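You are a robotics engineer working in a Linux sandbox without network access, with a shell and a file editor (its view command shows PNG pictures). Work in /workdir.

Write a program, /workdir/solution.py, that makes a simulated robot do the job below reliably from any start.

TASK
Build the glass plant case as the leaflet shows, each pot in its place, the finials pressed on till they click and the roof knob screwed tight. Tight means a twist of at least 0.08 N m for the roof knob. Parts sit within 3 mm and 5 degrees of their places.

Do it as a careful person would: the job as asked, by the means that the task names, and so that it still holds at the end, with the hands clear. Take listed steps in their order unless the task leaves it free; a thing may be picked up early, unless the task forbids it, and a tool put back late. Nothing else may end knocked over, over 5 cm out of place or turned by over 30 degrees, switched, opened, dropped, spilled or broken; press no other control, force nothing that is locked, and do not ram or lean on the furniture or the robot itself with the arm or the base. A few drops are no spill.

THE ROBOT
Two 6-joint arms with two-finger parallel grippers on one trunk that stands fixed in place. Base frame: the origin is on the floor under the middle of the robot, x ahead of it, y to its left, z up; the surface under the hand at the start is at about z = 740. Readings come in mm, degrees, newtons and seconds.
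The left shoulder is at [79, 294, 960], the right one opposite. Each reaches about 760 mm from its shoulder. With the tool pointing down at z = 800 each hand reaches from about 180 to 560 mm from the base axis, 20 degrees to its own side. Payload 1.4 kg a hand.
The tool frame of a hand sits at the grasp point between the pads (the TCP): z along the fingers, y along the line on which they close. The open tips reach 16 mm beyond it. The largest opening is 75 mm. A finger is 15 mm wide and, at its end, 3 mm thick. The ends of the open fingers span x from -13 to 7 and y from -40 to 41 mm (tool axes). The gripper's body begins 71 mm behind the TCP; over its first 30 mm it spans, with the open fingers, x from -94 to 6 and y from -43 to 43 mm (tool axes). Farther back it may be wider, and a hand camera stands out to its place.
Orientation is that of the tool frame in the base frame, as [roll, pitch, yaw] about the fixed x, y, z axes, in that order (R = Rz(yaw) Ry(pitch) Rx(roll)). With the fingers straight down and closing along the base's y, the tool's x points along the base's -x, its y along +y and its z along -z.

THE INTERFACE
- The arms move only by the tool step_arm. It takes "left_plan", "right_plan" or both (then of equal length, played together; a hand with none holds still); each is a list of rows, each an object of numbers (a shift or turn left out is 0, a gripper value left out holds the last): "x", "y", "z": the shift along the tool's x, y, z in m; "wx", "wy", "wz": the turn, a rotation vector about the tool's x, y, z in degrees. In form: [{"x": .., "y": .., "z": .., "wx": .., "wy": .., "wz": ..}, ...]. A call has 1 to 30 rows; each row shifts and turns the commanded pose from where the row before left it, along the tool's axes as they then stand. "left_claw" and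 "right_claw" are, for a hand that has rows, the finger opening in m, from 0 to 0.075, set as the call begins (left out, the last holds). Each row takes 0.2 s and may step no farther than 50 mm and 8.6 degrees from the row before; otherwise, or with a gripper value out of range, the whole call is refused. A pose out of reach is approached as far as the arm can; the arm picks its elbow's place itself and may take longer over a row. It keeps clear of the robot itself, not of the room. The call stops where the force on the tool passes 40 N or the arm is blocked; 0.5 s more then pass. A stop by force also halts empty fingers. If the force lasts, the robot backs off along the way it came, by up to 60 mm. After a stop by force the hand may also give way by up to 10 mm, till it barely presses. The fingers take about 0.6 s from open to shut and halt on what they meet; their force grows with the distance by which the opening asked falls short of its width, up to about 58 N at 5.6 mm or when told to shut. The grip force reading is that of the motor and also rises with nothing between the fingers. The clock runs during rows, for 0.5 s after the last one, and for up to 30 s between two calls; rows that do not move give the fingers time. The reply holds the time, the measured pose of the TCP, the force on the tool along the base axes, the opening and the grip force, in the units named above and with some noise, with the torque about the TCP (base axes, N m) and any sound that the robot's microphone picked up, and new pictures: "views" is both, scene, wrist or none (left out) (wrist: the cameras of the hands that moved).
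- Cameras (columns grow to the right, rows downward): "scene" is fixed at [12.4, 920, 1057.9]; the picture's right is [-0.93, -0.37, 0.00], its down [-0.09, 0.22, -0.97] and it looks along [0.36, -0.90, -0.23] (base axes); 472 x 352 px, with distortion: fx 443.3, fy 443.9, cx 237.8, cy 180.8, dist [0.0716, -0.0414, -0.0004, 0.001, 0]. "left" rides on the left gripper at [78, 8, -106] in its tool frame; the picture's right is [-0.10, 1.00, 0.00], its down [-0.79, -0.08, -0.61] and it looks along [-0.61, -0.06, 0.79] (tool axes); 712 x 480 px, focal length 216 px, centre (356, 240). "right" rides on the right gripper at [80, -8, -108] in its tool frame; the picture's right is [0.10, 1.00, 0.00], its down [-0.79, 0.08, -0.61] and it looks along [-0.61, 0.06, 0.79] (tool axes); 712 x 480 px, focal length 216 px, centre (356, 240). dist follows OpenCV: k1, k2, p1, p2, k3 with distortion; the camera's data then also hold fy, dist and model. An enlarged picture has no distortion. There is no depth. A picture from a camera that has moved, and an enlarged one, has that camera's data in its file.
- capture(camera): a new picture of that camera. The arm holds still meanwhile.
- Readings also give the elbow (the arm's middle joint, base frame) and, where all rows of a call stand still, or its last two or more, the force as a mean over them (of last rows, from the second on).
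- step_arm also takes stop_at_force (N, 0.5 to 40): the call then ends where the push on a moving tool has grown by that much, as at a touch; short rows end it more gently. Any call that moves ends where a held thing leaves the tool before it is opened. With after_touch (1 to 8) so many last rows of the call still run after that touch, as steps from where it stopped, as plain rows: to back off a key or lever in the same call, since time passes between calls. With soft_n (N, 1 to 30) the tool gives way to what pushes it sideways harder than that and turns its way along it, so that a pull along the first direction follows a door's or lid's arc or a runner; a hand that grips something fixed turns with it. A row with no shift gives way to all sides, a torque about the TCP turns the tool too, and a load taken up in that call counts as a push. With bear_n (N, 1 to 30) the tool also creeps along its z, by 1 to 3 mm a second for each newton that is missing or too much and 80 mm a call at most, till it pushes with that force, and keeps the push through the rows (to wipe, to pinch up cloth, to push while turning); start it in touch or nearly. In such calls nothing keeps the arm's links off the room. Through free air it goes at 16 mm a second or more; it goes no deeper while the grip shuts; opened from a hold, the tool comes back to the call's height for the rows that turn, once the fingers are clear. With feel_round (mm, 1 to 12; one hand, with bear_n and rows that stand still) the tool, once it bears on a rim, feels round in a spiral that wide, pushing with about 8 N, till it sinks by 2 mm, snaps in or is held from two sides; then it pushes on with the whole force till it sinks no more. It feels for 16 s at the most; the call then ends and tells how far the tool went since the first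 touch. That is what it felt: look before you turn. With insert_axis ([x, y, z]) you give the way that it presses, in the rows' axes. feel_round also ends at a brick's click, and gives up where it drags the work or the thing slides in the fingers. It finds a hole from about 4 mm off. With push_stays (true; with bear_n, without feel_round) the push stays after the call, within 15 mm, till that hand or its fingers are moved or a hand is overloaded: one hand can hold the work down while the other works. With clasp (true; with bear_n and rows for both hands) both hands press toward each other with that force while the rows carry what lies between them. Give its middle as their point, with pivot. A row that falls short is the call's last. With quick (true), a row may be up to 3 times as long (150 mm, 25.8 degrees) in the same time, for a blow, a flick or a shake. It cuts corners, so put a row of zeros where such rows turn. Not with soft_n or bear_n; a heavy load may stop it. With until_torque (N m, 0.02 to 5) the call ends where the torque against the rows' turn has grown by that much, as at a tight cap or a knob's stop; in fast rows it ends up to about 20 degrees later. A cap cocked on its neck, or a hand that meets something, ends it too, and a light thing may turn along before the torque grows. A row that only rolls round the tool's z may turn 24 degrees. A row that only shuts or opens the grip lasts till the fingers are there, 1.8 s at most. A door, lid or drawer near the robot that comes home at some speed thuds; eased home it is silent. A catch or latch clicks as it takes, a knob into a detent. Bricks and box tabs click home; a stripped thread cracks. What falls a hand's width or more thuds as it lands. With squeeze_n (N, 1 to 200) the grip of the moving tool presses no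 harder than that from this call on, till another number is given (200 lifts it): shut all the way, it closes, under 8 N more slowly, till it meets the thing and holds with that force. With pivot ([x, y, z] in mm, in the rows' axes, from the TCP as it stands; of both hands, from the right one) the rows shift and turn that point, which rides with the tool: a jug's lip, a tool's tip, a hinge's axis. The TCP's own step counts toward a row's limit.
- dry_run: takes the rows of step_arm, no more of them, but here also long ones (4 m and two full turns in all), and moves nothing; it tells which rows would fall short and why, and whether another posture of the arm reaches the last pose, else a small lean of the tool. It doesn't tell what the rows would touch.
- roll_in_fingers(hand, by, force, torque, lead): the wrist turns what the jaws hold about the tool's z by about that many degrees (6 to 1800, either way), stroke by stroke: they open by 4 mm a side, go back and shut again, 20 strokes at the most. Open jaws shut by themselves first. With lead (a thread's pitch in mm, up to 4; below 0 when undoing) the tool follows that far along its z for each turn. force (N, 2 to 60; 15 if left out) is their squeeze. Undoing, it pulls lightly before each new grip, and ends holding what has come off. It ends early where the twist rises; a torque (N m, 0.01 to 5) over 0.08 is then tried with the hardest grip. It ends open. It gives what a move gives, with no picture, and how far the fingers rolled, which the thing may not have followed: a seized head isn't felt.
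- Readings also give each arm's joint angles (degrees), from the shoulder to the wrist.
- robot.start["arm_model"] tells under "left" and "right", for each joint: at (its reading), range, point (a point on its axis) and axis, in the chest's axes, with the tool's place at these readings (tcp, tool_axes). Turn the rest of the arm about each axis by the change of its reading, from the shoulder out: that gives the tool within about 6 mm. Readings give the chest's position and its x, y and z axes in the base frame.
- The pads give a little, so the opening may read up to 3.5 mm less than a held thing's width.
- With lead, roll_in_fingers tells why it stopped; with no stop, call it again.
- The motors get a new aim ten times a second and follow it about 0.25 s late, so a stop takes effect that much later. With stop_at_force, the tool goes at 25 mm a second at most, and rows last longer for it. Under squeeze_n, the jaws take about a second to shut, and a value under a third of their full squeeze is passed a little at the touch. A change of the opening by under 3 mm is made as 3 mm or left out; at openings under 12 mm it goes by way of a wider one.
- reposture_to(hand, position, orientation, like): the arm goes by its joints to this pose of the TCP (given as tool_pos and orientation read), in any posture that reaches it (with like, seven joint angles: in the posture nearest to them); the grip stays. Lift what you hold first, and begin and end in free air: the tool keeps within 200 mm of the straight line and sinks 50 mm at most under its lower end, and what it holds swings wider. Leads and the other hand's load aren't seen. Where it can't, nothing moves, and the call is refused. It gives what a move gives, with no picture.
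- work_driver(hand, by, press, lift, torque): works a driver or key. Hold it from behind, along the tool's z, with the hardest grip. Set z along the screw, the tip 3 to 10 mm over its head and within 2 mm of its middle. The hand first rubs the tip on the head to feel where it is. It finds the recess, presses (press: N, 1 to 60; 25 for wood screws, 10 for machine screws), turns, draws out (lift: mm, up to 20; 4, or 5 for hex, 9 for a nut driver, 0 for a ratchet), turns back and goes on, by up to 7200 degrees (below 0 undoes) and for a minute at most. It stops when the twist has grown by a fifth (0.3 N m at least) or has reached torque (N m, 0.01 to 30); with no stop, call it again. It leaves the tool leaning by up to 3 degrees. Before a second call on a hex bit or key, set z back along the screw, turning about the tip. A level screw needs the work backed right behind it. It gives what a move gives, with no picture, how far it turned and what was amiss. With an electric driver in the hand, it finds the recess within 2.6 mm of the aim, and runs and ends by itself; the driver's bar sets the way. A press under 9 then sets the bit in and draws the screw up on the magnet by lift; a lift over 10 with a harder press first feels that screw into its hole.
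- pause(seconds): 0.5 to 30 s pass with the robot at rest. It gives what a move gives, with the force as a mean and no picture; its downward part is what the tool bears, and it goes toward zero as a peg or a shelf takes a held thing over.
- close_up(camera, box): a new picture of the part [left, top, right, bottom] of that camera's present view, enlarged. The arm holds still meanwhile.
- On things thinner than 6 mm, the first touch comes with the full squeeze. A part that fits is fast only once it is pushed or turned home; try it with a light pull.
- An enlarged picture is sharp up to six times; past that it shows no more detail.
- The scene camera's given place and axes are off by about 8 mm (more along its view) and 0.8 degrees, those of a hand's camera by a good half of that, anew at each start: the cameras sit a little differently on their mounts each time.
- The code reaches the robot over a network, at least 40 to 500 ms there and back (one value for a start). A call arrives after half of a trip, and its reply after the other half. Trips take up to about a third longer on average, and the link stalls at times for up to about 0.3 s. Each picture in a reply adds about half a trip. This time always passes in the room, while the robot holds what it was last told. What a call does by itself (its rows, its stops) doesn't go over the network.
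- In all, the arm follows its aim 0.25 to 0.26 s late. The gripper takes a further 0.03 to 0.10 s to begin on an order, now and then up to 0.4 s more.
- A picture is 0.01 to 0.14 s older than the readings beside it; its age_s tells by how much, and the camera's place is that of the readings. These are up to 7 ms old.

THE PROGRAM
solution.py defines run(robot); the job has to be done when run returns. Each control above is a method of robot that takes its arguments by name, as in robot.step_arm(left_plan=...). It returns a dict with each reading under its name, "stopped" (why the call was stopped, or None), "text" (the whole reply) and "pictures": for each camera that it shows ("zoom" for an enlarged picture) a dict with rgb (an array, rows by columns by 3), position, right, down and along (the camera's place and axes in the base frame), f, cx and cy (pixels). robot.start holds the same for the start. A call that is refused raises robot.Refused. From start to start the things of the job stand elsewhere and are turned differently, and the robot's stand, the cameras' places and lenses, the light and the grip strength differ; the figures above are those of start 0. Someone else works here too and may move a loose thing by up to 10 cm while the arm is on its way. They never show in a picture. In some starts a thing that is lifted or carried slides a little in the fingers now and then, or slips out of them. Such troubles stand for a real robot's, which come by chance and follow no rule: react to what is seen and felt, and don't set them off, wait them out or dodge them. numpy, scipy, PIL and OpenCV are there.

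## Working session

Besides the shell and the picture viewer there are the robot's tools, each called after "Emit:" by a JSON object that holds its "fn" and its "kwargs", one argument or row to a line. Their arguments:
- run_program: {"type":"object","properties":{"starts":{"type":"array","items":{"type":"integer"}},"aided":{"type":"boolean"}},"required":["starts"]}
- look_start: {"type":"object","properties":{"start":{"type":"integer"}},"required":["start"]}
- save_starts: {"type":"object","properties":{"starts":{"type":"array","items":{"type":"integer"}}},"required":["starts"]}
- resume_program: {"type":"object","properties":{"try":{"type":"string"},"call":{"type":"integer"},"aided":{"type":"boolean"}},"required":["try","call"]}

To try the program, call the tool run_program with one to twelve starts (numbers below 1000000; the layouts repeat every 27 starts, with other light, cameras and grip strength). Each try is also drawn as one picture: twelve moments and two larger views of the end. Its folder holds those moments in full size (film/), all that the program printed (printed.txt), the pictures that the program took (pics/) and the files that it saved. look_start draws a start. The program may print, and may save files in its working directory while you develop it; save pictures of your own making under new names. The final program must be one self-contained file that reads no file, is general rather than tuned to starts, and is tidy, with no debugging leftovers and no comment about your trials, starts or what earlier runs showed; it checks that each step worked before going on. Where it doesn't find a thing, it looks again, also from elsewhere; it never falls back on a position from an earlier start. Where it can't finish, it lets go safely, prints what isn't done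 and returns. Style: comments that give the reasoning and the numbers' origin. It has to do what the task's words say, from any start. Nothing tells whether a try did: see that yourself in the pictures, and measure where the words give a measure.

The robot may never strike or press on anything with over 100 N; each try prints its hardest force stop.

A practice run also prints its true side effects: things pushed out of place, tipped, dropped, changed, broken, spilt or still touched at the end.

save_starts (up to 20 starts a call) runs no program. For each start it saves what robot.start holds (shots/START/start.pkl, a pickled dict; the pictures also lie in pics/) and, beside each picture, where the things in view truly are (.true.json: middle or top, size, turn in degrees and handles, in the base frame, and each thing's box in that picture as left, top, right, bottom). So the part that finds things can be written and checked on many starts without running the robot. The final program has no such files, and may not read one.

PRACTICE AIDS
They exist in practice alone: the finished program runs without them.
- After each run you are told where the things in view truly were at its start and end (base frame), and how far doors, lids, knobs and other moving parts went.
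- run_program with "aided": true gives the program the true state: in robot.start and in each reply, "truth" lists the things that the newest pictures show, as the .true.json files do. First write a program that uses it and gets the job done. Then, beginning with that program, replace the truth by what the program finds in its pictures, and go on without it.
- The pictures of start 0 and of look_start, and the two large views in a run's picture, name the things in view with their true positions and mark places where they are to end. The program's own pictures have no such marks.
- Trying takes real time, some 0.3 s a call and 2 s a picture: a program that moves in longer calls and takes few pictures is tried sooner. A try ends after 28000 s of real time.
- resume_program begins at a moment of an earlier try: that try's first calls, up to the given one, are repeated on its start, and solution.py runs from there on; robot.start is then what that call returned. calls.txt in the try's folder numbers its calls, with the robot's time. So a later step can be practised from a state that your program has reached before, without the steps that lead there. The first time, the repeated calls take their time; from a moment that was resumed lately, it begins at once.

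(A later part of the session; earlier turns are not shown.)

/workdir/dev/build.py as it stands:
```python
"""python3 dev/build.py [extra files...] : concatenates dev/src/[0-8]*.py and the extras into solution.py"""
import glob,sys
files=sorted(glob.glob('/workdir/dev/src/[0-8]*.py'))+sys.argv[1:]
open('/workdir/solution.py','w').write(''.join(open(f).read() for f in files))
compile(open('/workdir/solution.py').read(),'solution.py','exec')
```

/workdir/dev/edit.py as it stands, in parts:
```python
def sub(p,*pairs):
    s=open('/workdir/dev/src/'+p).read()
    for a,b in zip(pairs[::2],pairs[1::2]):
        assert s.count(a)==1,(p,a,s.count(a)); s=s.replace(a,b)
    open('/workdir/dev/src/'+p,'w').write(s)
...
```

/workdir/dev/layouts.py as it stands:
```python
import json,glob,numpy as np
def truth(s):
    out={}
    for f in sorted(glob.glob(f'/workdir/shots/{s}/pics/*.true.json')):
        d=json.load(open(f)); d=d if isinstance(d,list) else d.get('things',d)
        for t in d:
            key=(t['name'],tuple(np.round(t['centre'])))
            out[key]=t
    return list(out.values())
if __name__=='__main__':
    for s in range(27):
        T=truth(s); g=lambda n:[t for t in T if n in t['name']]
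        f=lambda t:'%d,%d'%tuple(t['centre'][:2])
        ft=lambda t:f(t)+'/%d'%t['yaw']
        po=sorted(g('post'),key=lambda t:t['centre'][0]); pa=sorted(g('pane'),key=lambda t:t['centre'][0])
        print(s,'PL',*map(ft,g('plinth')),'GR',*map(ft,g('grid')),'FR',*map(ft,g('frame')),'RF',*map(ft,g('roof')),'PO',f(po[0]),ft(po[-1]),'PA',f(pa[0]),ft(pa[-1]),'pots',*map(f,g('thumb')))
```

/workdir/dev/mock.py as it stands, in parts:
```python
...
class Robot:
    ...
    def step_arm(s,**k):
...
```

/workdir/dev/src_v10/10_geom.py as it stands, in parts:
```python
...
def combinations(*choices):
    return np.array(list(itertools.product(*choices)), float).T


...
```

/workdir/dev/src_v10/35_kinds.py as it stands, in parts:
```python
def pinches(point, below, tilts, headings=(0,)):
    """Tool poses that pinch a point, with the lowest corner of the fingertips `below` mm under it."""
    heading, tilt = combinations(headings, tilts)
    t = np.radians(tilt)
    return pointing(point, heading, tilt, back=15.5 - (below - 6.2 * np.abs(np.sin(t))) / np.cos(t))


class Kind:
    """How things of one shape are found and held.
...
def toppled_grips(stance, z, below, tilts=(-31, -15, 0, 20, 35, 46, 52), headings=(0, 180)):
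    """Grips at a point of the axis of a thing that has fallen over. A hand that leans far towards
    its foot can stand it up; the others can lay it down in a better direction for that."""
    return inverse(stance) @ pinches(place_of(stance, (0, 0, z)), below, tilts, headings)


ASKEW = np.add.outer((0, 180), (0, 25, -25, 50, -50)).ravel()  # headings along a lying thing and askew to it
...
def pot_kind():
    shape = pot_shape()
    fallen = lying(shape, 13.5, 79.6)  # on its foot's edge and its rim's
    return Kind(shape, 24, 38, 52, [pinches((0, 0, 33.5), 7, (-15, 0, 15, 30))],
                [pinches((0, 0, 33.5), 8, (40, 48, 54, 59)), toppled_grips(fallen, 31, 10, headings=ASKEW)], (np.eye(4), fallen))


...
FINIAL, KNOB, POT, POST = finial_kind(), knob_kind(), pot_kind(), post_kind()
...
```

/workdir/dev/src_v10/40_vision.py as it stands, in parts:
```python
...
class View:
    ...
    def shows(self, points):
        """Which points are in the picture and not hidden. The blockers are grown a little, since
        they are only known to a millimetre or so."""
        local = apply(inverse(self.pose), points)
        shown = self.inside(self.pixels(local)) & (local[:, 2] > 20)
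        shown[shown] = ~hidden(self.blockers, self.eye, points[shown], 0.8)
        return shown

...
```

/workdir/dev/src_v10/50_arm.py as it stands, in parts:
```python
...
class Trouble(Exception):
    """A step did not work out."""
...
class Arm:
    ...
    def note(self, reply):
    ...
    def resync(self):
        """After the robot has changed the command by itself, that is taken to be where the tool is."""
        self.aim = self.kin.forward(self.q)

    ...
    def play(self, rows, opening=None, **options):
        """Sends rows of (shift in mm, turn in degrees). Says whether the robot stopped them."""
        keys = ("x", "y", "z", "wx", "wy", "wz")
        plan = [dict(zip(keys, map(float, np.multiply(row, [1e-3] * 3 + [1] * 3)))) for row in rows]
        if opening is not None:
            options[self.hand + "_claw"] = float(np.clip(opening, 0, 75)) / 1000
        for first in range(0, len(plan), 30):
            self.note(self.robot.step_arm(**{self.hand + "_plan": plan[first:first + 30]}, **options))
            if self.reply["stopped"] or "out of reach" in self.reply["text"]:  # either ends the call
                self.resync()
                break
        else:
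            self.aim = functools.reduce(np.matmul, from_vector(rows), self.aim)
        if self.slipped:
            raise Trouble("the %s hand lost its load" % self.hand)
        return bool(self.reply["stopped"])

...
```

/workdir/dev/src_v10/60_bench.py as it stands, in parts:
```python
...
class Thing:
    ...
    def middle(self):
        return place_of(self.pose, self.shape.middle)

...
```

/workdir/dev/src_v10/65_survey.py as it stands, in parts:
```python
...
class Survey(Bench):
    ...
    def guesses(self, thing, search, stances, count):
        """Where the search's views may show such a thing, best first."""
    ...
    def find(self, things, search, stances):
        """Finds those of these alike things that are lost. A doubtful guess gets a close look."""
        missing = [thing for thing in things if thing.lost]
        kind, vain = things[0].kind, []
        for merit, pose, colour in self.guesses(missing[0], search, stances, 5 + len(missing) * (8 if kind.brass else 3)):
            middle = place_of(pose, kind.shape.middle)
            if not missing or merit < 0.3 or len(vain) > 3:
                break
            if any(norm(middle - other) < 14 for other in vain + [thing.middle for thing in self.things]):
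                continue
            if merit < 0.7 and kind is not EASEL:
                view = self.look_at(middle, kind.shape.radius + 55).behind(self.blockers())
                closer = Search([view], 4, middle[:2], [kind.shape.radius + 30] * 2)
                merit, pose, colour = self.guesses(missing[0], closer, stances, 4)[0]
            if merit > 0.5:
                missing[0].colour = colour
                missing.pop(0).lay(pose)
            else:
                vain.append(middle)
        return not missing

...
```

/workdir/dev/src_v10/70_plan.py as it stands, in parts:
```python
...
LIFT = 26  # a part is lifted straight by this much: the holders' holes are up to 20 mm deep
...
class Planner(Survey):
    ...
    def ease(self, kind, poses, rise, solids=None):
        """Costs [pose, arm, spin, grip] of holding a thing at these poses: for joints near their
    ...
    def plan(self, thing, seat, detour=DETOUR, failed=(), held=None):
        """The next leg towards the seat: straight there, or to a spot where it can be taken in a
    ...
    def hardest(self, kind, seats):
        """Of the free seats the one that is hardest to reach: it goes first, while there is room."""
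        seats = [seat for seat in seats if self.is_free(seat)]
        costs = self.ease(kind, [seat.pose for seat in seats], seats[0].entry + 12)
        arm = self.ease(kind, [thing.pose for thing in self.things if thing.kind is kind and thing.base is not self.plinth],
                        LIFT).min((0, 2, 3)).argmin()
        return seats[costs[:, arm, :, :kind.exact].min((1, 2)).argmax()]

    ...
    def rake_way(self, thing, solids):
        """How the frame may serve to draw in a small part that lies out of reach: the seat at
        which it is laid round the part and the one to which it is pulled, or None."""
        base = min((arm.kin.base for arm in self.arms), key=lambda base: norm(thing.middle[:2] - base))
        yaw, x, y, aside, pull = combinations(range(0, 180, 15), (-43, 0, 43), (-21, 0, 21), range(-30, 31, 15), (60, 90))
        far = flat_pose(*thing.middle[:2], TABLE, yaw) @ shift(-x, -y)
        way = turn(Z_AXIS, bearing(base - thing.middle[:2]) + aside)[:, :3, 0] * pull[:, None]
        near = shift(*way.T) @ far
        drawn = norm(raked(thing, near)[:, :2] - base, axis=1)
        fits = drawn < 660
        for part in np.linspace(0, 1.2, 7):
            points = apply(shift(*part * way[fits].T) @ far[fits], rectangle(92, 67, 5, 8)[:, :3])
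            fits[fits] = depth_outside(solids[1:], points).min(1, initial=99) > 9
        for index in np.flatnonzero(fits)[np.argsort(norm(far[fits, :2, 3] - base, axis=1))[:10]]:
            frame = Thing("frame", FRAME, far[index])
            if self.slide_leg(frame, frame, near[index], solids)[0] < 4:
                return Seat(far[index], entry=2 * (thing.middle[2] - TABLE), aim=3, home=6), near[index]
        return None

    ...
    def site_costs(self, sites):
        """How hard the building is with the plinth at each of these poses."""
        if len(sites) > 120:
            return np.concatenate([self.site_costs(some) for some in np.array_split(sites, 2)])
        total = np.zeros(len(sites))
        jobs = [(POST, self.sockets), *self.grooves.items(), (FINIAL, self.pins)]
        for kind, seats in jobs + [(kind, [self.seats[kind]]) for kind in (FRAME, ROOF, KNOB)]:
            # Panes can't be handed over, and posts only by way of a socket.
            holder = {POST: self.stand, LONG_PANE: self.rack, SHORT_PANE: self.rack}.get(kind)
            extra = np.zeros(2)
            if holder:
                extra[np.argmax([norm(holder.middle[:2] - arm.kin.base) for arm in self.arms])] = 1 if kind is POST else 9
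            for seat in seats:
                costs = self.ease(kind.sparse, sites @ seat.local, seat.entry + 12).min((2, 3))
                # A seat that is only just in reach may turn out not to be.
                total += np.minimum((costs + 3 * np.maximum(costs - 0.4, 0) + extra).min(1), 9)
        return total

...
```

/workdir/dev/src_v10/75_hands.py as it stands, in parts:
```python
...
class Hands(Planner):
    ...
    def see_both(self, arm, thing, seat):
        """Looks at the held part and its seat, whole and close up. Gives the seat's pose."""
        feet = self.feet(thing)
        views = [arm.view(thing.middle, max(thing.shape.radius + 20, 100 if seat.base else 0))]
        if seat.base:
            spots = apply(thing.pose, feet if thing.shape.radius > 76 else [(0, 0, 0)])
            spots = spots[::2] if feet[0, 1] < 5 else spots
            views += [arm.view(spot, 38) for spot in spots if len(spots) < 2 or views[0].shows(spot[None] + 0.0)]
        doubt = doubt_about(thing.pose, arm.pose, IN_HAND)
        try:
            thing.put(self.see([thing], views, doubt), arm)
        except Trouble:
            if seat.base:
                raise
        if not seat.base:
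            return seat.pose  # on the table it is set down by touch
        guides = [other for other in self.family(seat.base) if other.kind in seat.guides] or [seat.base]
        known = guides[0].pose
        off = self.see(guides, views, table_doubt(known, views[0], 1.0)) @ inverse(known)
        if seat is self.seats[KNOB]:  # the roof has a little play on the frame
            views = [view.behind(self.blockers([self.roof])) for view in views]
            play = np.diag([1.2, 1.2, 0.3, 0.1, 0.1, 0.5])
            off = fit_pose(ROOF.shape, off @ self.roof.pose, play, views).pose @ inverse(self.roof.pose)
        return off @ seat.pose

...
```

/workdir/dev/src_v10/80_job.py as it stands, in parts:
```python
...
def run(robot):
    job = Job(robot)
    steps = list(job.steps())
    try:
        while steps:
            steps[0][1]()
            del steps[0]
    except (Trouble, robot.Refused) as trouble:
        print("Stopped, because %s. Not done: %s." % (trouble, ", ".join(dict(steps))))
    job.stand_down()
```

```bash
cd /workdir && awk 'length>120 {print FILENAME": "FNR": "length}' dev/src/*.py; python3 -m pyflakes --version 2>/dev/null; python3 dev/build.py; python3 - <<'E'
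import ast,re,collections
src=open('/workdir/solution.py').read()
tree=ast.parse(src)
names=collections.Counter(re.findall(r'[A-Za-z_][A-Za-z_0-9]*',src))
for n in ast.walk(tree):
    if isinstance(n,(ast.FunctionDef,ast.ClassDef)) and names[n.name]<2: print('unused def',n.name)
    if isinstance(n,ast.Name) and isinstance(n.ctx,ast.Store) and names[n.id]<2: print('unused name',n.id,n.lineno)
    if isinstance(n,ast.Attribute) and isinstance(n.ctx,ast.Store) and names[n.attr]<2: print('unused attr',n.attr,n.lineno)
for f in ast.walk(tree):
    if isinstance(f,ast.FunctionDef):
        loads={n.id for n in ast.walk(f) if isinstance(n,ast.Name) and isinstance(n.ctx,ast.Load)}
        for a in f.args.args:
            if a.arg not in loads and a.arg!='self': print('unused arg',f.name,a.arg)
        for n in ast.walk(f):
            if isinstance(n,ast.Name) and isinstance(n.ctx,ast.Store) and n.id not in loads and n.id!='_': print('unused local',f.name,n.id)
E
grep -n -i -E "start[s ]|trial|debug|earlier run|open\(|print\(" solution.py | head -20; cat dev/xdev.py | head -120
```

```text
dev/src/35_kinds.py: 75: 129
dev/src/65_survey.py: 158: 122
dev/src/70_plan.py: 188: 124
dev/src/70_plan.py: 223: 122
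dev/src/70_plan.py: 279: 122
unused def run
599:    back:    from how far off the fingers come, to start clear of it
1071:        start = np.concatenate([self.plinth[:2, 3], [yaw_of(self.plinth)]]
1228:def footprint(points):
1320:        beside = depth_outside([PLINTH.shape.bounds @ inverse(self.plinth.pose)], footprint(points))
1813:                points = footprint(place_of(free, point))
1848:            best = ((start + end).min() + exposure(thing.pose), seat, there)
1856:            return (start + hold).min((-2, -1)) + np.minimum(onward, ahead) + detour + exposure(spot.pose)
1869:        arm, grip = np.unravel_index((start + there.min(1)).argmin(), start.shape)
1956:                if depth_outside(solids, footprint(apply(other.pose, other.shape.filling))).min() < room]
2622:        print("Stopped, because %s. Not done: %s." % (trouble, ", ".join(dict(steps))))


# ======================= development harness (never in the final file) =======================
import pickle,time,os,traceback,json
np.set_printoptions(precision=2,suppress=True,linewidth=200)
CFG=json.load(open('/workdir/dev/cfg.json'))
T0=time.time(); LOGF=open('trace.txt','w'); PICS=[0]
def log(*a): print('[%d %.0fs]'%(Proxy.calls,time.time()-T0),*a,file=LOGF,flush=True)
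class Proxy:
    calls=0
    def __init__(s,robot,start): s.robot,s.start,s.Refused=robot,start,robot.Refused
    def __getattr__(s,name):
        f=getattr(s.robot,name)
        def call(**k):
            r=f(**k); Proxy.calls+=1; Proxy.last=r
            extra=[l for l in r['text'].split('\n') if not l.startswith(('left_','right_','clock','chest','left joints','right joints','stops so far'))] if name!='close_up' else []
            if r.get('stopped') or extra: log('  !',name,r.get('stopped'),extra)
            return r
        return call
def state(job):
    ref=lambda b:None if b is None else ('arm',job.arms.index(b)) if b in job.arms else ('thing',job.things.index(b))
    return dict(things=[(t.name,t.local,ref(t.base)) for t in job.things],arms=[(a.model.errors,a.aim,a.q,a.width,a.parked) for a in job.arms],
        attrs={k:v for k,v in vars(job).items() if k in('mat','barred','kept_clear','coming','front','rack_home')},start=job.arms[0].robot.start,calls=Proxy.calls)
def restore(job,st):
    for t,(n,l,b) in zip(job.things,st['things']): t.name,t.local,t.base=n,l,(None if b is None else (job.arms if b[0]=='arm' else job.things)[b[1]])
    for a,v in zip(job.arms,st['arms']): a.model.errors,a.aim,a.q,a.width,a.parked=v
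    if job.roof.base: job.roof.local[2,3]=137
    vars(job).update(st['attrs'])
def drawn(view,shape,T):
    img=np.ascontiguousarray(view.rgb[:,:,::-1]); E=visible_edges(shape,T,view)
    if len(E):
        px,n,_=edge_slopes(view,T,E); o,f=view.edge_offsets(px,n,2)
        for (u,v),ok in zip(px,f&(abs(o)<1.1)): cv2.circle(img,(int(round(u*8)),int(round(v*8))),7,(255,0,255) if ok else (255,255,0),-1,cv2.LINE_AA,3)
    return img
_fit=fit_pose; WHO=['']
def fit_pose(shape,guess,doubt,views,rough=True):
    f=_fit(shape,guess,doubt,views,rough)
    if WHO[0]:
        PICS[0]+=1; d=shift(*guess[:3,3]); d=to_vector(inverse(d)@f.pose@inverse(guess)@d)
        log('   fit#%d'%PICS[0],WHO[0],'sh %.2f n %d su %.1f'%(f.share,f.count,f.surprise),'d',d,'sd',f.spread)
        cv2.imwrite('f%03d.jpg'%PICS[0],np.hstack([drawn(v,shape,f.pose) for v in views]))
        if CFG.get('keep'): pickle.dump((guess,doubt,[(v.rgb,v.f,v.centre,v.pose,v.blockers) for v in views],WHO[0],f.pose),open('f%03d.pkl'%PICS[0],'wb'))
    return f
def wrap(cls,name,before=None,after=None):
    f=getattr(cls,name)
    def g(self,*a,**k):
        if before: before(self,*a,**k)
        try: r=f(self,*a,**k)
        finally:
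            if name in('see','lift_clear','check_seated'): WHO[0]=''
        if after: after(self,r,*a,**k)
        return r
    setattr(cls,name,g)
def _leg(s,l,t=None,*a,**k):
    if l is None: return log(' no leg')
    t=t if isinstance(t,Thing) else s.plinth; A=t.pose@l.grip; B=l.seat.pose@l.spin@l.grip
    log(' leg',t.name,l.arm.hand,'from',A[:3,3].round(),'lean %.0f'%(180-lean_of(A)),'to',B[:3,3].round(),'lean %.0f'%(180-lean_of(B)),l.seat.base.name if l.seat.base else 'table')
wrap(Job,'plan',after=_leg); wrap(Job,'best_site',after=_leg)
wrap(Job,'see',before=lambda s,things,*a,**k:WHO.__setitem__(0,things[0].name+('(held)' if things[0].base in s.arms else '')))
wrap(Job,'lift_clear',before=lambda s,arm,t,*a:WHO.__setitem__(0,t.name+'(lifted)'))
wrap(Job,'check_seated',before=lambda s,arm,t,*a:WHO.__setitem__(0,t.name+'(seated)'))
wrap(Job,'came_along',after=lambda s,r,*a:r and log('  CAME ALONG'))
wrap(Job,'lower',after=lambda s,h,arm,*a:log('  lowered h %.1f lag %.1f'%(h,arm.lag),'F',arm.force))
wrap(Job,'look_at',after=lambda s,v,p,*a,**k:log('  look',np.round(p)))
wrap(Job,'find',after=lambda s,r,things,*a:log(' find',things[0].name,r,*[np.round(t.middle[:2]) for t in things]))
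wrap(Job,'judge',after=lambda s,r,t,g,views,*a:len(views)==1 and r[0]>.3 and log('    judge',t.name,'%.2f'%r[0],r[1][:3,3],r[2]))
def _knob(s,r,arm,knob):
    log('  first turn done, joints',arm.q,'F',arm.force,'Tz',arm.twist)
    if CFG.get('moves'):
        try: g=s.see_both(arm,knob,s.seats[KNOB]); log('  knob rel seat',to_vector(inverse(g)@knob.pose))
        except Trouble: pass
wrap(Job,'start_thread',before=lambda s,arm,knob:log('  first turn from',arm.q),after=_knob)
wrap(Job,'see_both',after=lambda s,g,arm,t,seat:CFG.get('moves') and log('   rel seat',place_of(inverse(g)@t.pose,(0,0,0))))
_tr=Trouble.__init__
class Halt(Exception): pass
NTR=[0]; JOB=[None]
def _trouble(s,*a):
    log('  TROUBLE',*a); _tr(s,*a); NTR[0]+='no hand can' not in a[0]
    pickle.dump(state(JOB[0]),open('tr%04d.pkl'%Proxy.calls,'wb'))
    if NTR[0]>=CFG.get('halt',999): raise Halt(*a)
Trouble.__init__=_trouble
def _play(a,r,rows,opening=None,**k):
    if CFG.get('moves'): log('      mv',len(rows),'at',a.pose[:3,3],'lag',a.pose[:3,3]-a.aimed[:3,3],'rot %.1f'%gap(a.pose,a.aimed)[1],'F',a.force,'w',a.width,'Tz',a.twist)
wrap(Arm,'play',after=_play)
DROP=str(CFG.get('drop','')).split(',')
def _drop(s,r,t,leg):
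    n=t.name.split()[-1]
    if n in DROP and t.base is leg.arm:
        DROP.remove(n); log('  DROP',t.name); leg.arm.held_width=200; leg.arm.play([np.zeros(6)]*2,leg.arm.width+9)
wrap(Job,'take',after=_drop)
def run(robot):
    st=pickle.load(open(CFG['ck'],'rb')) if CFG.get('ck') and robot.start['clock']>0 else None

    log('begin',time.strftime('%H:%M:%S'))
    job=JOB[0]=Job(Proxy(robot,st['start'] if st else robot.start)); first=0
    if st: restore(job,st); Proxy.calls=st['calls']; first=st['step']
    try:
        for i,(name,step) in enumerate(list(job.steps())+[('end',lambda:None)]):
            if i<first: continue
            pickle.dump(dict(state(job),step=i),open('ck%02d.pkl'%i,'wb')); log('STEP',i,name)
            if i>=CFG.get('until',99): break
            if CFG.get('extra') and i==CFG.get('extra_at',first): exec(open(CFG['extra']).read(),dict(globals(),job=job)); break
            step()
        print('reached step',i,'calls',Proxy.calls,'real %.0f'%(time.time()-T0),'cpu %.0f'%time.process_time())
    except Exception: print('step',i,name,'call',Proxy.calls,traceback.format_exc()[-700:])
```

```bash
cd /workdir/dev && cat > /tmp/e.py <<'E'
from edit import *
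sub('35_kinds.py','''    return Kind(shape, 24, 38, 52, [pinches((0, 0, 33.5), 7, (-15, 0, 15, 30))],
                [pinches((0, 0, 33.5), 8, (40, 48, 54, 59)), toppled_grips(fallen, 31, 10, headings=ASKEW)], (np.eye(4), fallen))
''','''    rough = [pinches((0, 0, 33.5), 8, (40, 48, 54, 59)), toppled_grips(fallen, 31, 10, headings=ASKEW)]
    return Kind(shape, 24, 38, 52, [pinches((0, 0, 33.5), 7, (-15, 0, 15, 30))], rough, (np.eye(4), fallen))
''')
sub('65_survey.py','''        for merit, pose, colour in self.guesses(missing[0], search, stances, 5 + len(missing) * (8 if kind.brass else 3)):
''','''        count = 5 + len(missing) * (8 if kind.brass else 3)
        for merit, pose, colour in self.guesses(missing[0], search, stances, count):
''')
sub('70_plan.py','''        arm = self.ease(kind, [thing.pose for thing in self.things if thing.kind is kind and thing.base is not self.plinth],
                        LIFT).min((0, 2, 3)).argmin()
''','''        waiting = [thing.pose for thing in self.things if thing.kind is kind and thing.base is not self.plinth]
        arm = self.ease(kind, waiting, LIFT).min((0, 2, 3)).argmin()
''')
sub('70_plan.py','''        yaw, x, y, aside, pull = combinations(range(0, 180, 15), (-43, 0, 43), (-21, 0, 21), range(-30, 31, 15), (60, 90))
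''','''        yaw, x, y, aside, pull = combinations(range(0, 180, 15), (-43, 0, 43), (-21, 0, 21),
                                              range(-30, 31, 15), (60, 90))
''')
sub('70_plan.py','''                extra[np.argmax([norm(holder.middle[:2] - arm.kin.base) for arm in self.arms])] = 1 if kind is POST else 9
''','''                farther = np.argmax([norm(holder.middle[:2] - arm.kin.base) for arm in self.arms])
                extra[farther] = 1 if kind is POST else 9
''')
sub('50_arm.py','''            self.note(self.robot.step_arm(**{self.hand + "_plan": plan[first:first + 30]}, **options))
''','''            try:
                self.note(self.robot.step_arm(**{self.hand + "_plan": plan[first:first + 30]}, **options))
            except self.robot.Refused as refusal:
                self.resync()
                raise Trouble("a move of the %s arm was refused (%s)" % (self.hand, refusal)) from refusal
''')
sub('75_hands.py','''views[0].shows(spot[None] + 0.0)]''','''views[0].shows(spot[None])]''')
sub('80_job.py','''    except (Trouble, robot.Refused) as trouble:
        print("Stopped, because %s. Not done: %s." % (trouble, ", ".join(dict(steps))))
''','''    except Exception as reason:  # whatever it is, the hands still have to be made safe
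        print("Stopped: %s. Not done: %s." % (reason, ", ".join(dict(steps))))
''')
E
PYTHONPATH=. python3 /tmp/e.py; awk 'length>120 {print FILENAME": "FNR": "length}' src/*.py; cat allmock.sh; sed -n 1,140p mock.py
```

```text
#!/bin/bash
# allmock.sh [options]: all 27 layouts on both CPUs
cd /workdir/dev
python3 mock.py "$@" $(seq 0 2 26) > /tmp/ma.txt 2>&1 &
python3 mock.py "$@" $(seq 1 2 25) > /tmp/mb.txt 2>&1; wait; cat /tmp/ma.txt /tmp/mb.txt
"""planner dry run: ideal robot, perfect sight.  python3 mock.py [v] [bad=0.05] starts..."""
from lib import *
import lib,traceback
from layouts import truth
V='v' in sys.argv; OPT=dict(a.split('=') for a in sys.argv[1:] if '=' in a); BAD=float(OPT.get('bad',0)); SEED=int(OPT.get('seed',0))
rng=np.random.default_rng(SEED); NOTES=[]; JOB=[None]; STEP=['']
def note(*a):
    s=' '.join(map(str,a))
    if 'no hand can' not in s and 'made up' not in s and 'lost its' not in s and 'look_for' not in s: NOTES.append(STEP[0]+':'+s)
    if V: print('   ##',s,flush=True)
def log(*a):
    if V: print(*a,flush=True)
class Robot:
    class Refused(Exception): pass
    def __init__(s,start):
        s.start=start; s.r={k:v for k,v in start.items() if k!='pictures'}; s.cmd={}; s.clock=0; s.pics=0; s.calls=0; s.rolled=0
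        for h in('left','right'):
            T=shift(*start[h+'_tool_pos']); T[:3,:3]=Rotation.from_euler('xyz',start[h+'_orientation'],degrees=True).as_matrix(); s.cmd[h]=T
    def step_arm(s,**k):
        job=JOB[0]; h='left' if 'left_plan' in k else 'right'; arm=job.arms[h=='right']; rows=k[h+'_plan']; assert 1<=len(rows)<=30
        poses=[s.cmd[h]]; s.r['text']=''; s.r['stopped']=None
        for r in rows:
            v=np.array([r[x] for x in('x','y','z','wx','wy','wz')])*([1e3]*3+[1]*3)
            if norm(v[:3])>50 or norm(v[3:])>8.6: raise s.Refused('row %s'%v)
            poses.append(poses[-1]@from_vector(v))
        s.cmd[h]=poses[-1]; s.clock+=.2*len(rows)+.8; s.calls+=1
        q=arm.kin.joints_for(np.array(poses)); T=arm.model.true_pose(q[-1]); tcp=T[:3,3]
        near=min((t for t in job.things if not t.lost and len(t.kind.grips)),key=lambda t:depth_outside(t.shape.solids@inverse(t.pose),apply(T,[(0,0,8),(0,0,12)])).min())
        if h+'_claw' in k:
            w=1000*k[h+'_claw']; s.clock+=.4
            if w<1 and depth_outside(near.shape.solids@inverse(near.pose),apply(T,[(0,0,8),(0,0,12)])).min()<3: w=near.kind.width-.5
            s.r[h+'_width']=w
        held=job.carried(arm)
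        if held and held.name.split()[-1] in OPT.get('drop','') and held not in job.dropped and rng.random()<.3: job.dropped.append(held); job.fell.append(held); s.r[h+'_width']=0.; log('  SLIP')
        if held and BAD and rng.random()<BAD/4: s.r[h+'_width']=0.; log('  SLIP')
        if 'until_torque' in k: s.rolled+=gap(poses[0],poses[-1])[1]
        s.r[h+'_ft_torque']=[0,0,.5*(s.rolled>2100)]
        if arm.kin.slack(q).min()<-9: note('joint limit',h,round(arm.kin.slack(q).min()))
        fam=job.family(job.dragged)+[near] if job.dragging else []
        room=job.clearance(arm,q,s.r[h+'_width'],job.solids([held]+(fam if job.dragging else [near]))).min()
        if room<-4: note('room',h,round(room),culprit(job,arm,q,s.r[h+'_width'],[held]+(fam if job.dragging else [near]))[1],tcp.round())
        s.r[h+'_tool_pos']=list(s.cmd[h][:3,3]); s.r[h+'_orientation']=list(Rotation.from_matrix(s.cmd[h][:3,:3]).as_euler('xyz',degrees=True))
        return dict(s.r)
    def close_up(s,camera,box):
        s.pics+=1; l,t,r,b=box; z=712/(r-l); assert 0<=l+1e-6 and r<=712.001 and 0<=t+1e-6 and b<=480.001,box
        return dict(pictures=dict(zoom=dict(f=216*z,cx=(356-l)*z,cy=(240-t)*z,size=(712,round((b-t)*z)))))
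class GeoView(View):
    def __init__(s,p,pose,blockers=()):
        s.f=p['f']; s.centre=np.array([p['cx'],p['cy']])-.5; s.size=np.array(p['size']); s.pose,s.eye=pose,pose[:3,3]; s.blockers=np.reshape(blockers,(-1,PLANES,4))
lib.View=GeoView
def fit(shape,guess,doubt,views,rough=True):
    n=sum(len(visible_edges(shape,guess,v)) for v in views)
    return Fit(guess,.9,int(.8*n))
lib.fit_pose=fit; lib.outline_colours=lambda *a:np.array([BRASS]); lib.brassiness=lambda *a:1.
class NoSearch:
    def __init__(s,*a): pass
lib.Search=NoSearch
_tr=Trouble.__init__
def _t(s,*a): note('TROUBLE',*a); _tr(s,*a)
Trouble.__init__=_t
class Mock(Job):
    dragging=False; legs=0
    def survey(s): pass
    def route(s,*a): s.lastgo=a; return super().route(*a)
    def judge(s,t,guess,views,spun):
        if s.moved.get(t) is not None: guess=s.moved[t]; s.moved[t]=None; return .9,guess,None
        m,T,c=super().judge(t,guess,views,spun)
        return m,(T if not BAD or t.base else shift(*rng.normal(0,1.2,2))@T),c
    def guesses(s,*a): return [(0.,NOWHERE,None)]
    def see(s,things,*a,**k):
        if rng.random()<BAD: raise Trouble('(made up) not seen')
        t=things[0].base if things[0].base in(s.stand,s.rack) else things[0]
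        if not t.base and t is not s.plinth and rng.random()<BAD and t not in s.moved:
            for _ in range(30):
                a=rng.uniform(0,6.3); d=rng.uniform(30,100); c=shift(*t.middle); T=shift(d*np.cos(a),d*np.sin(a))@c@turn(Z_AXIS,rng.uniform(-15,15))@inverse(c)@t.pose
                m=place_of(T,t.shape.middle); far=lambda m:min(norm(m[:2]-a.kin.base) for a in s.arms)
                if set(s.in_the_way(Thing('',t.kind,T),T,8))<={t} and s.on_mat(apply(T,t.shape.filling)).min()>-10 and far(m)<max(far(t.middle),600) and s.clearance(s.leg.arm if s.leg else s.arms[0],(s.leg.arm if s.leg else s.arms[0]).q,50,np.concatenate([o.shape.solids@inverse(T@inverse(t.pose)@o.pose) for o in s.family(t)])).min()>10:
                    s.moved[t]=T; log('  MOVED',t.name,t.middle.round(),m.round()); raise Trouble('(made up) moved')
        return super().see(things,*a,**k)
    def look_for(s,things,near,*a,**k):
        t=things[0]; s.look_at(np.array([*near[:2],750]),130); note('look_for',t.name)
        if t.kind in (LONG_PANE,SHORT_PANE) or not len(t.kind.grips) or t is s.plinth: return False
        for i in range(999):
            t.put(flat_pose(*(near[:2]+rng.normal(0,20+i,2)),740,rng.uniform(0,360))@t.kind.stances[-1 if t.kind is not FINIAL else 0])
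            if not s.in_the_way(t,t.pose,3) and s.on_mat(t.middle)>0: break
        log('  FOUND',t.name,t.middle.round(),round(float(bearing(t.pose[:,2])))); return True
    def locate(s,t,seats=()):
        if t in s.fell: s.fell.remove(t); near=t.middle; t.put(NOWHERE); return s.look_for([t],near)
        return super().locate(t,seats)
    def lower(s,arm,thing,goal,seat):
        arm.slide(raised(goal,seat.entry+4)@inverse(thing.local)); arm.slide(goal@inverse(thing.local)); arm.robot.clock+=4+seat.entry/7; return 0.
    def plan(s,thing,seat,*a,**k):
        s.last=(thing,seat); return super().plan(thing,seat,*a,**k)
    def press_on(s,thing,leg):
        s.grasp(thing,leg); leg.arm.held_width=0; leg.arm.robot.clock+=8; leg.arm.clicked=True; s.let_go(leg.arm,thing)
    def drag(s,thing,handle,leg):
        log(' drag',thing.name,thing.pose[:2,3].round(),'->',leg.seat.pose[:2,3].round(),round(float(yaw_of(leg.seat.pose)))); s.dragging=True; s.drags.append(thing.name[:4])
        s.dragged=thing
        for o in s.in_the_way(thing,leg.seat.pose,2):
            if not(thing is s.frame and o.kind.shape.radius<45): note('drag hits',o.name)
        if BAD: d=gap(thing.pose,leg.seat.pose)[0]; leg.seat=Seat(between(thing.pose,leg.seat.pose,max(1-rng.uniform(0,20 if thing is s.plinth else 13)/d,0))@turn(Z_AXIS,rng.normal(0,2)))
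        try: super().drag(thing,handle,leg)
        finally: s.dragging=False
    def take(s,t,l):
        A=t.pose@l.grip; B=l.seat.pose@l.spin@l.grip; s.taken.append(t.name.split()[-1][:3]+'~'*int(t.kind.askew[l.choice[2]]))
        log(' leg',t.name,l.arm.hand,'from',A[:3,3].round(),'lean %.0f'%(180-lean_of(A)),'to',B[:3,3].round(),'lean %.0f'%(180-lean_of(B)),l.seat.base.name if l.seat.base else 'table')
        super().take(t,l)
    def let_go(s,arm,thing):
        if thing.kind in (FINIAL,POST) and not thing.base and s.leg and thing.kind.askew[s.leg.choice[2]]:
            y=arm.pose[:3,1]; d=unit(np.array([-y[1],y[0],0])); a=thing.pose[:3,2]; d=d*np.sign(d@a); m=thing.middle
            T=flat_pose(0,0,0,bearing(d))@thing.kind.stances[0]; g=s.leg.grip[2,3]*(thing.kind is POST) or 14; thing.lay(shift(*(place_of(thing.pose,(0,0,g))-place_of(T,(0,0,g))))@T)
        super().let_go(arm,thing)
def world(n):
    start=pickle.load(open(f'/workdir/shots/{n}/start.pkl','rb')); job=JOB[0]=Mock(Robot(start)); job.taken=[]; job.drags=[]; job.moved={}; job.fell=[]; job.dropped=[]
    if n==15:
        j=load_ck('018',1); w=dict(mat=j.mat,things=[(t.name,t.local) for t in j.things],errors=[a.model.errors for a in j.arms])
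    elif os.path.exists(f'worlds/{n}.pkl'): w=pickle.load(open(f'worlds/{n}.pkl','rb'))
    else: w=None
    r=np.random.default_rng(n+100*SEED)
    if w:
        job.mat=w['mat']
        for t,(name,l) in zip(job.things,w['things']): t.name,t.local=name,l
        for a,e in zip(job.arms,w['errors']): a.model.errors=e; a.resync()
    else:
        T=truth(n); g=lambda n:sorted([t for t in T if n in t['name']],key=lambda t:t['centre'][0]); P=lambda t,d=0:flat_pose(*t['centre'][:2],740,t['yaw']+d)
        job.plinth.put(P(g('plinth')[0])); job.grid.put(P(g('grid')[0])); job.frame.put(P(g('frame')[0])); job.roof.put(P(g('roof')[0]))
        for p,t in zip(job.pots,g('thumb')): p.put(P(t)); p.name=t['name'].split()[0]+' pot'
        for h,k in((job.rack,'pane'),(job.stand,'post')):
            c=np.array([t['centre'][:2] for t in g(k)]); h.put(flat_pose(*c.mean(0),740,bearing(c[-1]-c[0])-90*(k=='pane')))
        c=np.array([t['centre'][:2] for t in T]); x0=c[:,0].min()-25; ym=(c[:,1].min()+c[:,1].max())/2
        job.mat=np.array([(x0,ym-470),(836,ym-470),(836,ym+470),(x0,ym+470)])
        for _ in range(200):
            job.easel.put(flat_pose(x0+r.uniform(410,480),ym+r.uniform(-70,70),740,0))
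            if not job.in_the_way(job.easel,job.easel.pose,3): break
    for t in [job.knob]+job.finials:
        if not w or SEED or (n,t) in((13,job.finials[3]),(14,job.finials[3])):
            t.put(NOWHERE); lo,hi=job.mat.min(0),job.mat.max(0); ym=(lo[1]+hi[1])/2
            for _ in range(999):
                t.put(flat_pose(lo[0]+r.uniform(5,480),ym+(r.uniform(-200,200) if t is job.knob else r.uniform(-510,-130)),740,r.uniform(0,360))@t.kind.stances[0])
                if not job.in_the_way(t,t.pose,15): break
```

```bash
cd /workdir/dev && timeout 400 ./py mock.py 2 3 2>&1 | tail -4 | cut -c1-200; cd /workdir && python3 dev/build.py && wc -l solution.py && grep -c "cfg.json" solution.py; cp -r dev/src dev/src_v11; md5sum solution.py
```

```text
2 OK | sim 1151 pics 140 cpu 36 site [441. 203.] 90 rack 0 drags pane pane | fra2 gri1 pot4 kno2 pos5 pan4 fin6 roo1
      12:drag hits plinth ; 15:drag hits plinth
3 OK | sim 1038 pics 126 cpu 30 site [329.  -7.] 88 rack 0 drags | gri1 pot4 pos4 pan4 fra1 fin7 fin~1 roo1 kno1
2630 solution.py
0
cc3307a4411d610b6e511c87812a649d  solution.py
```

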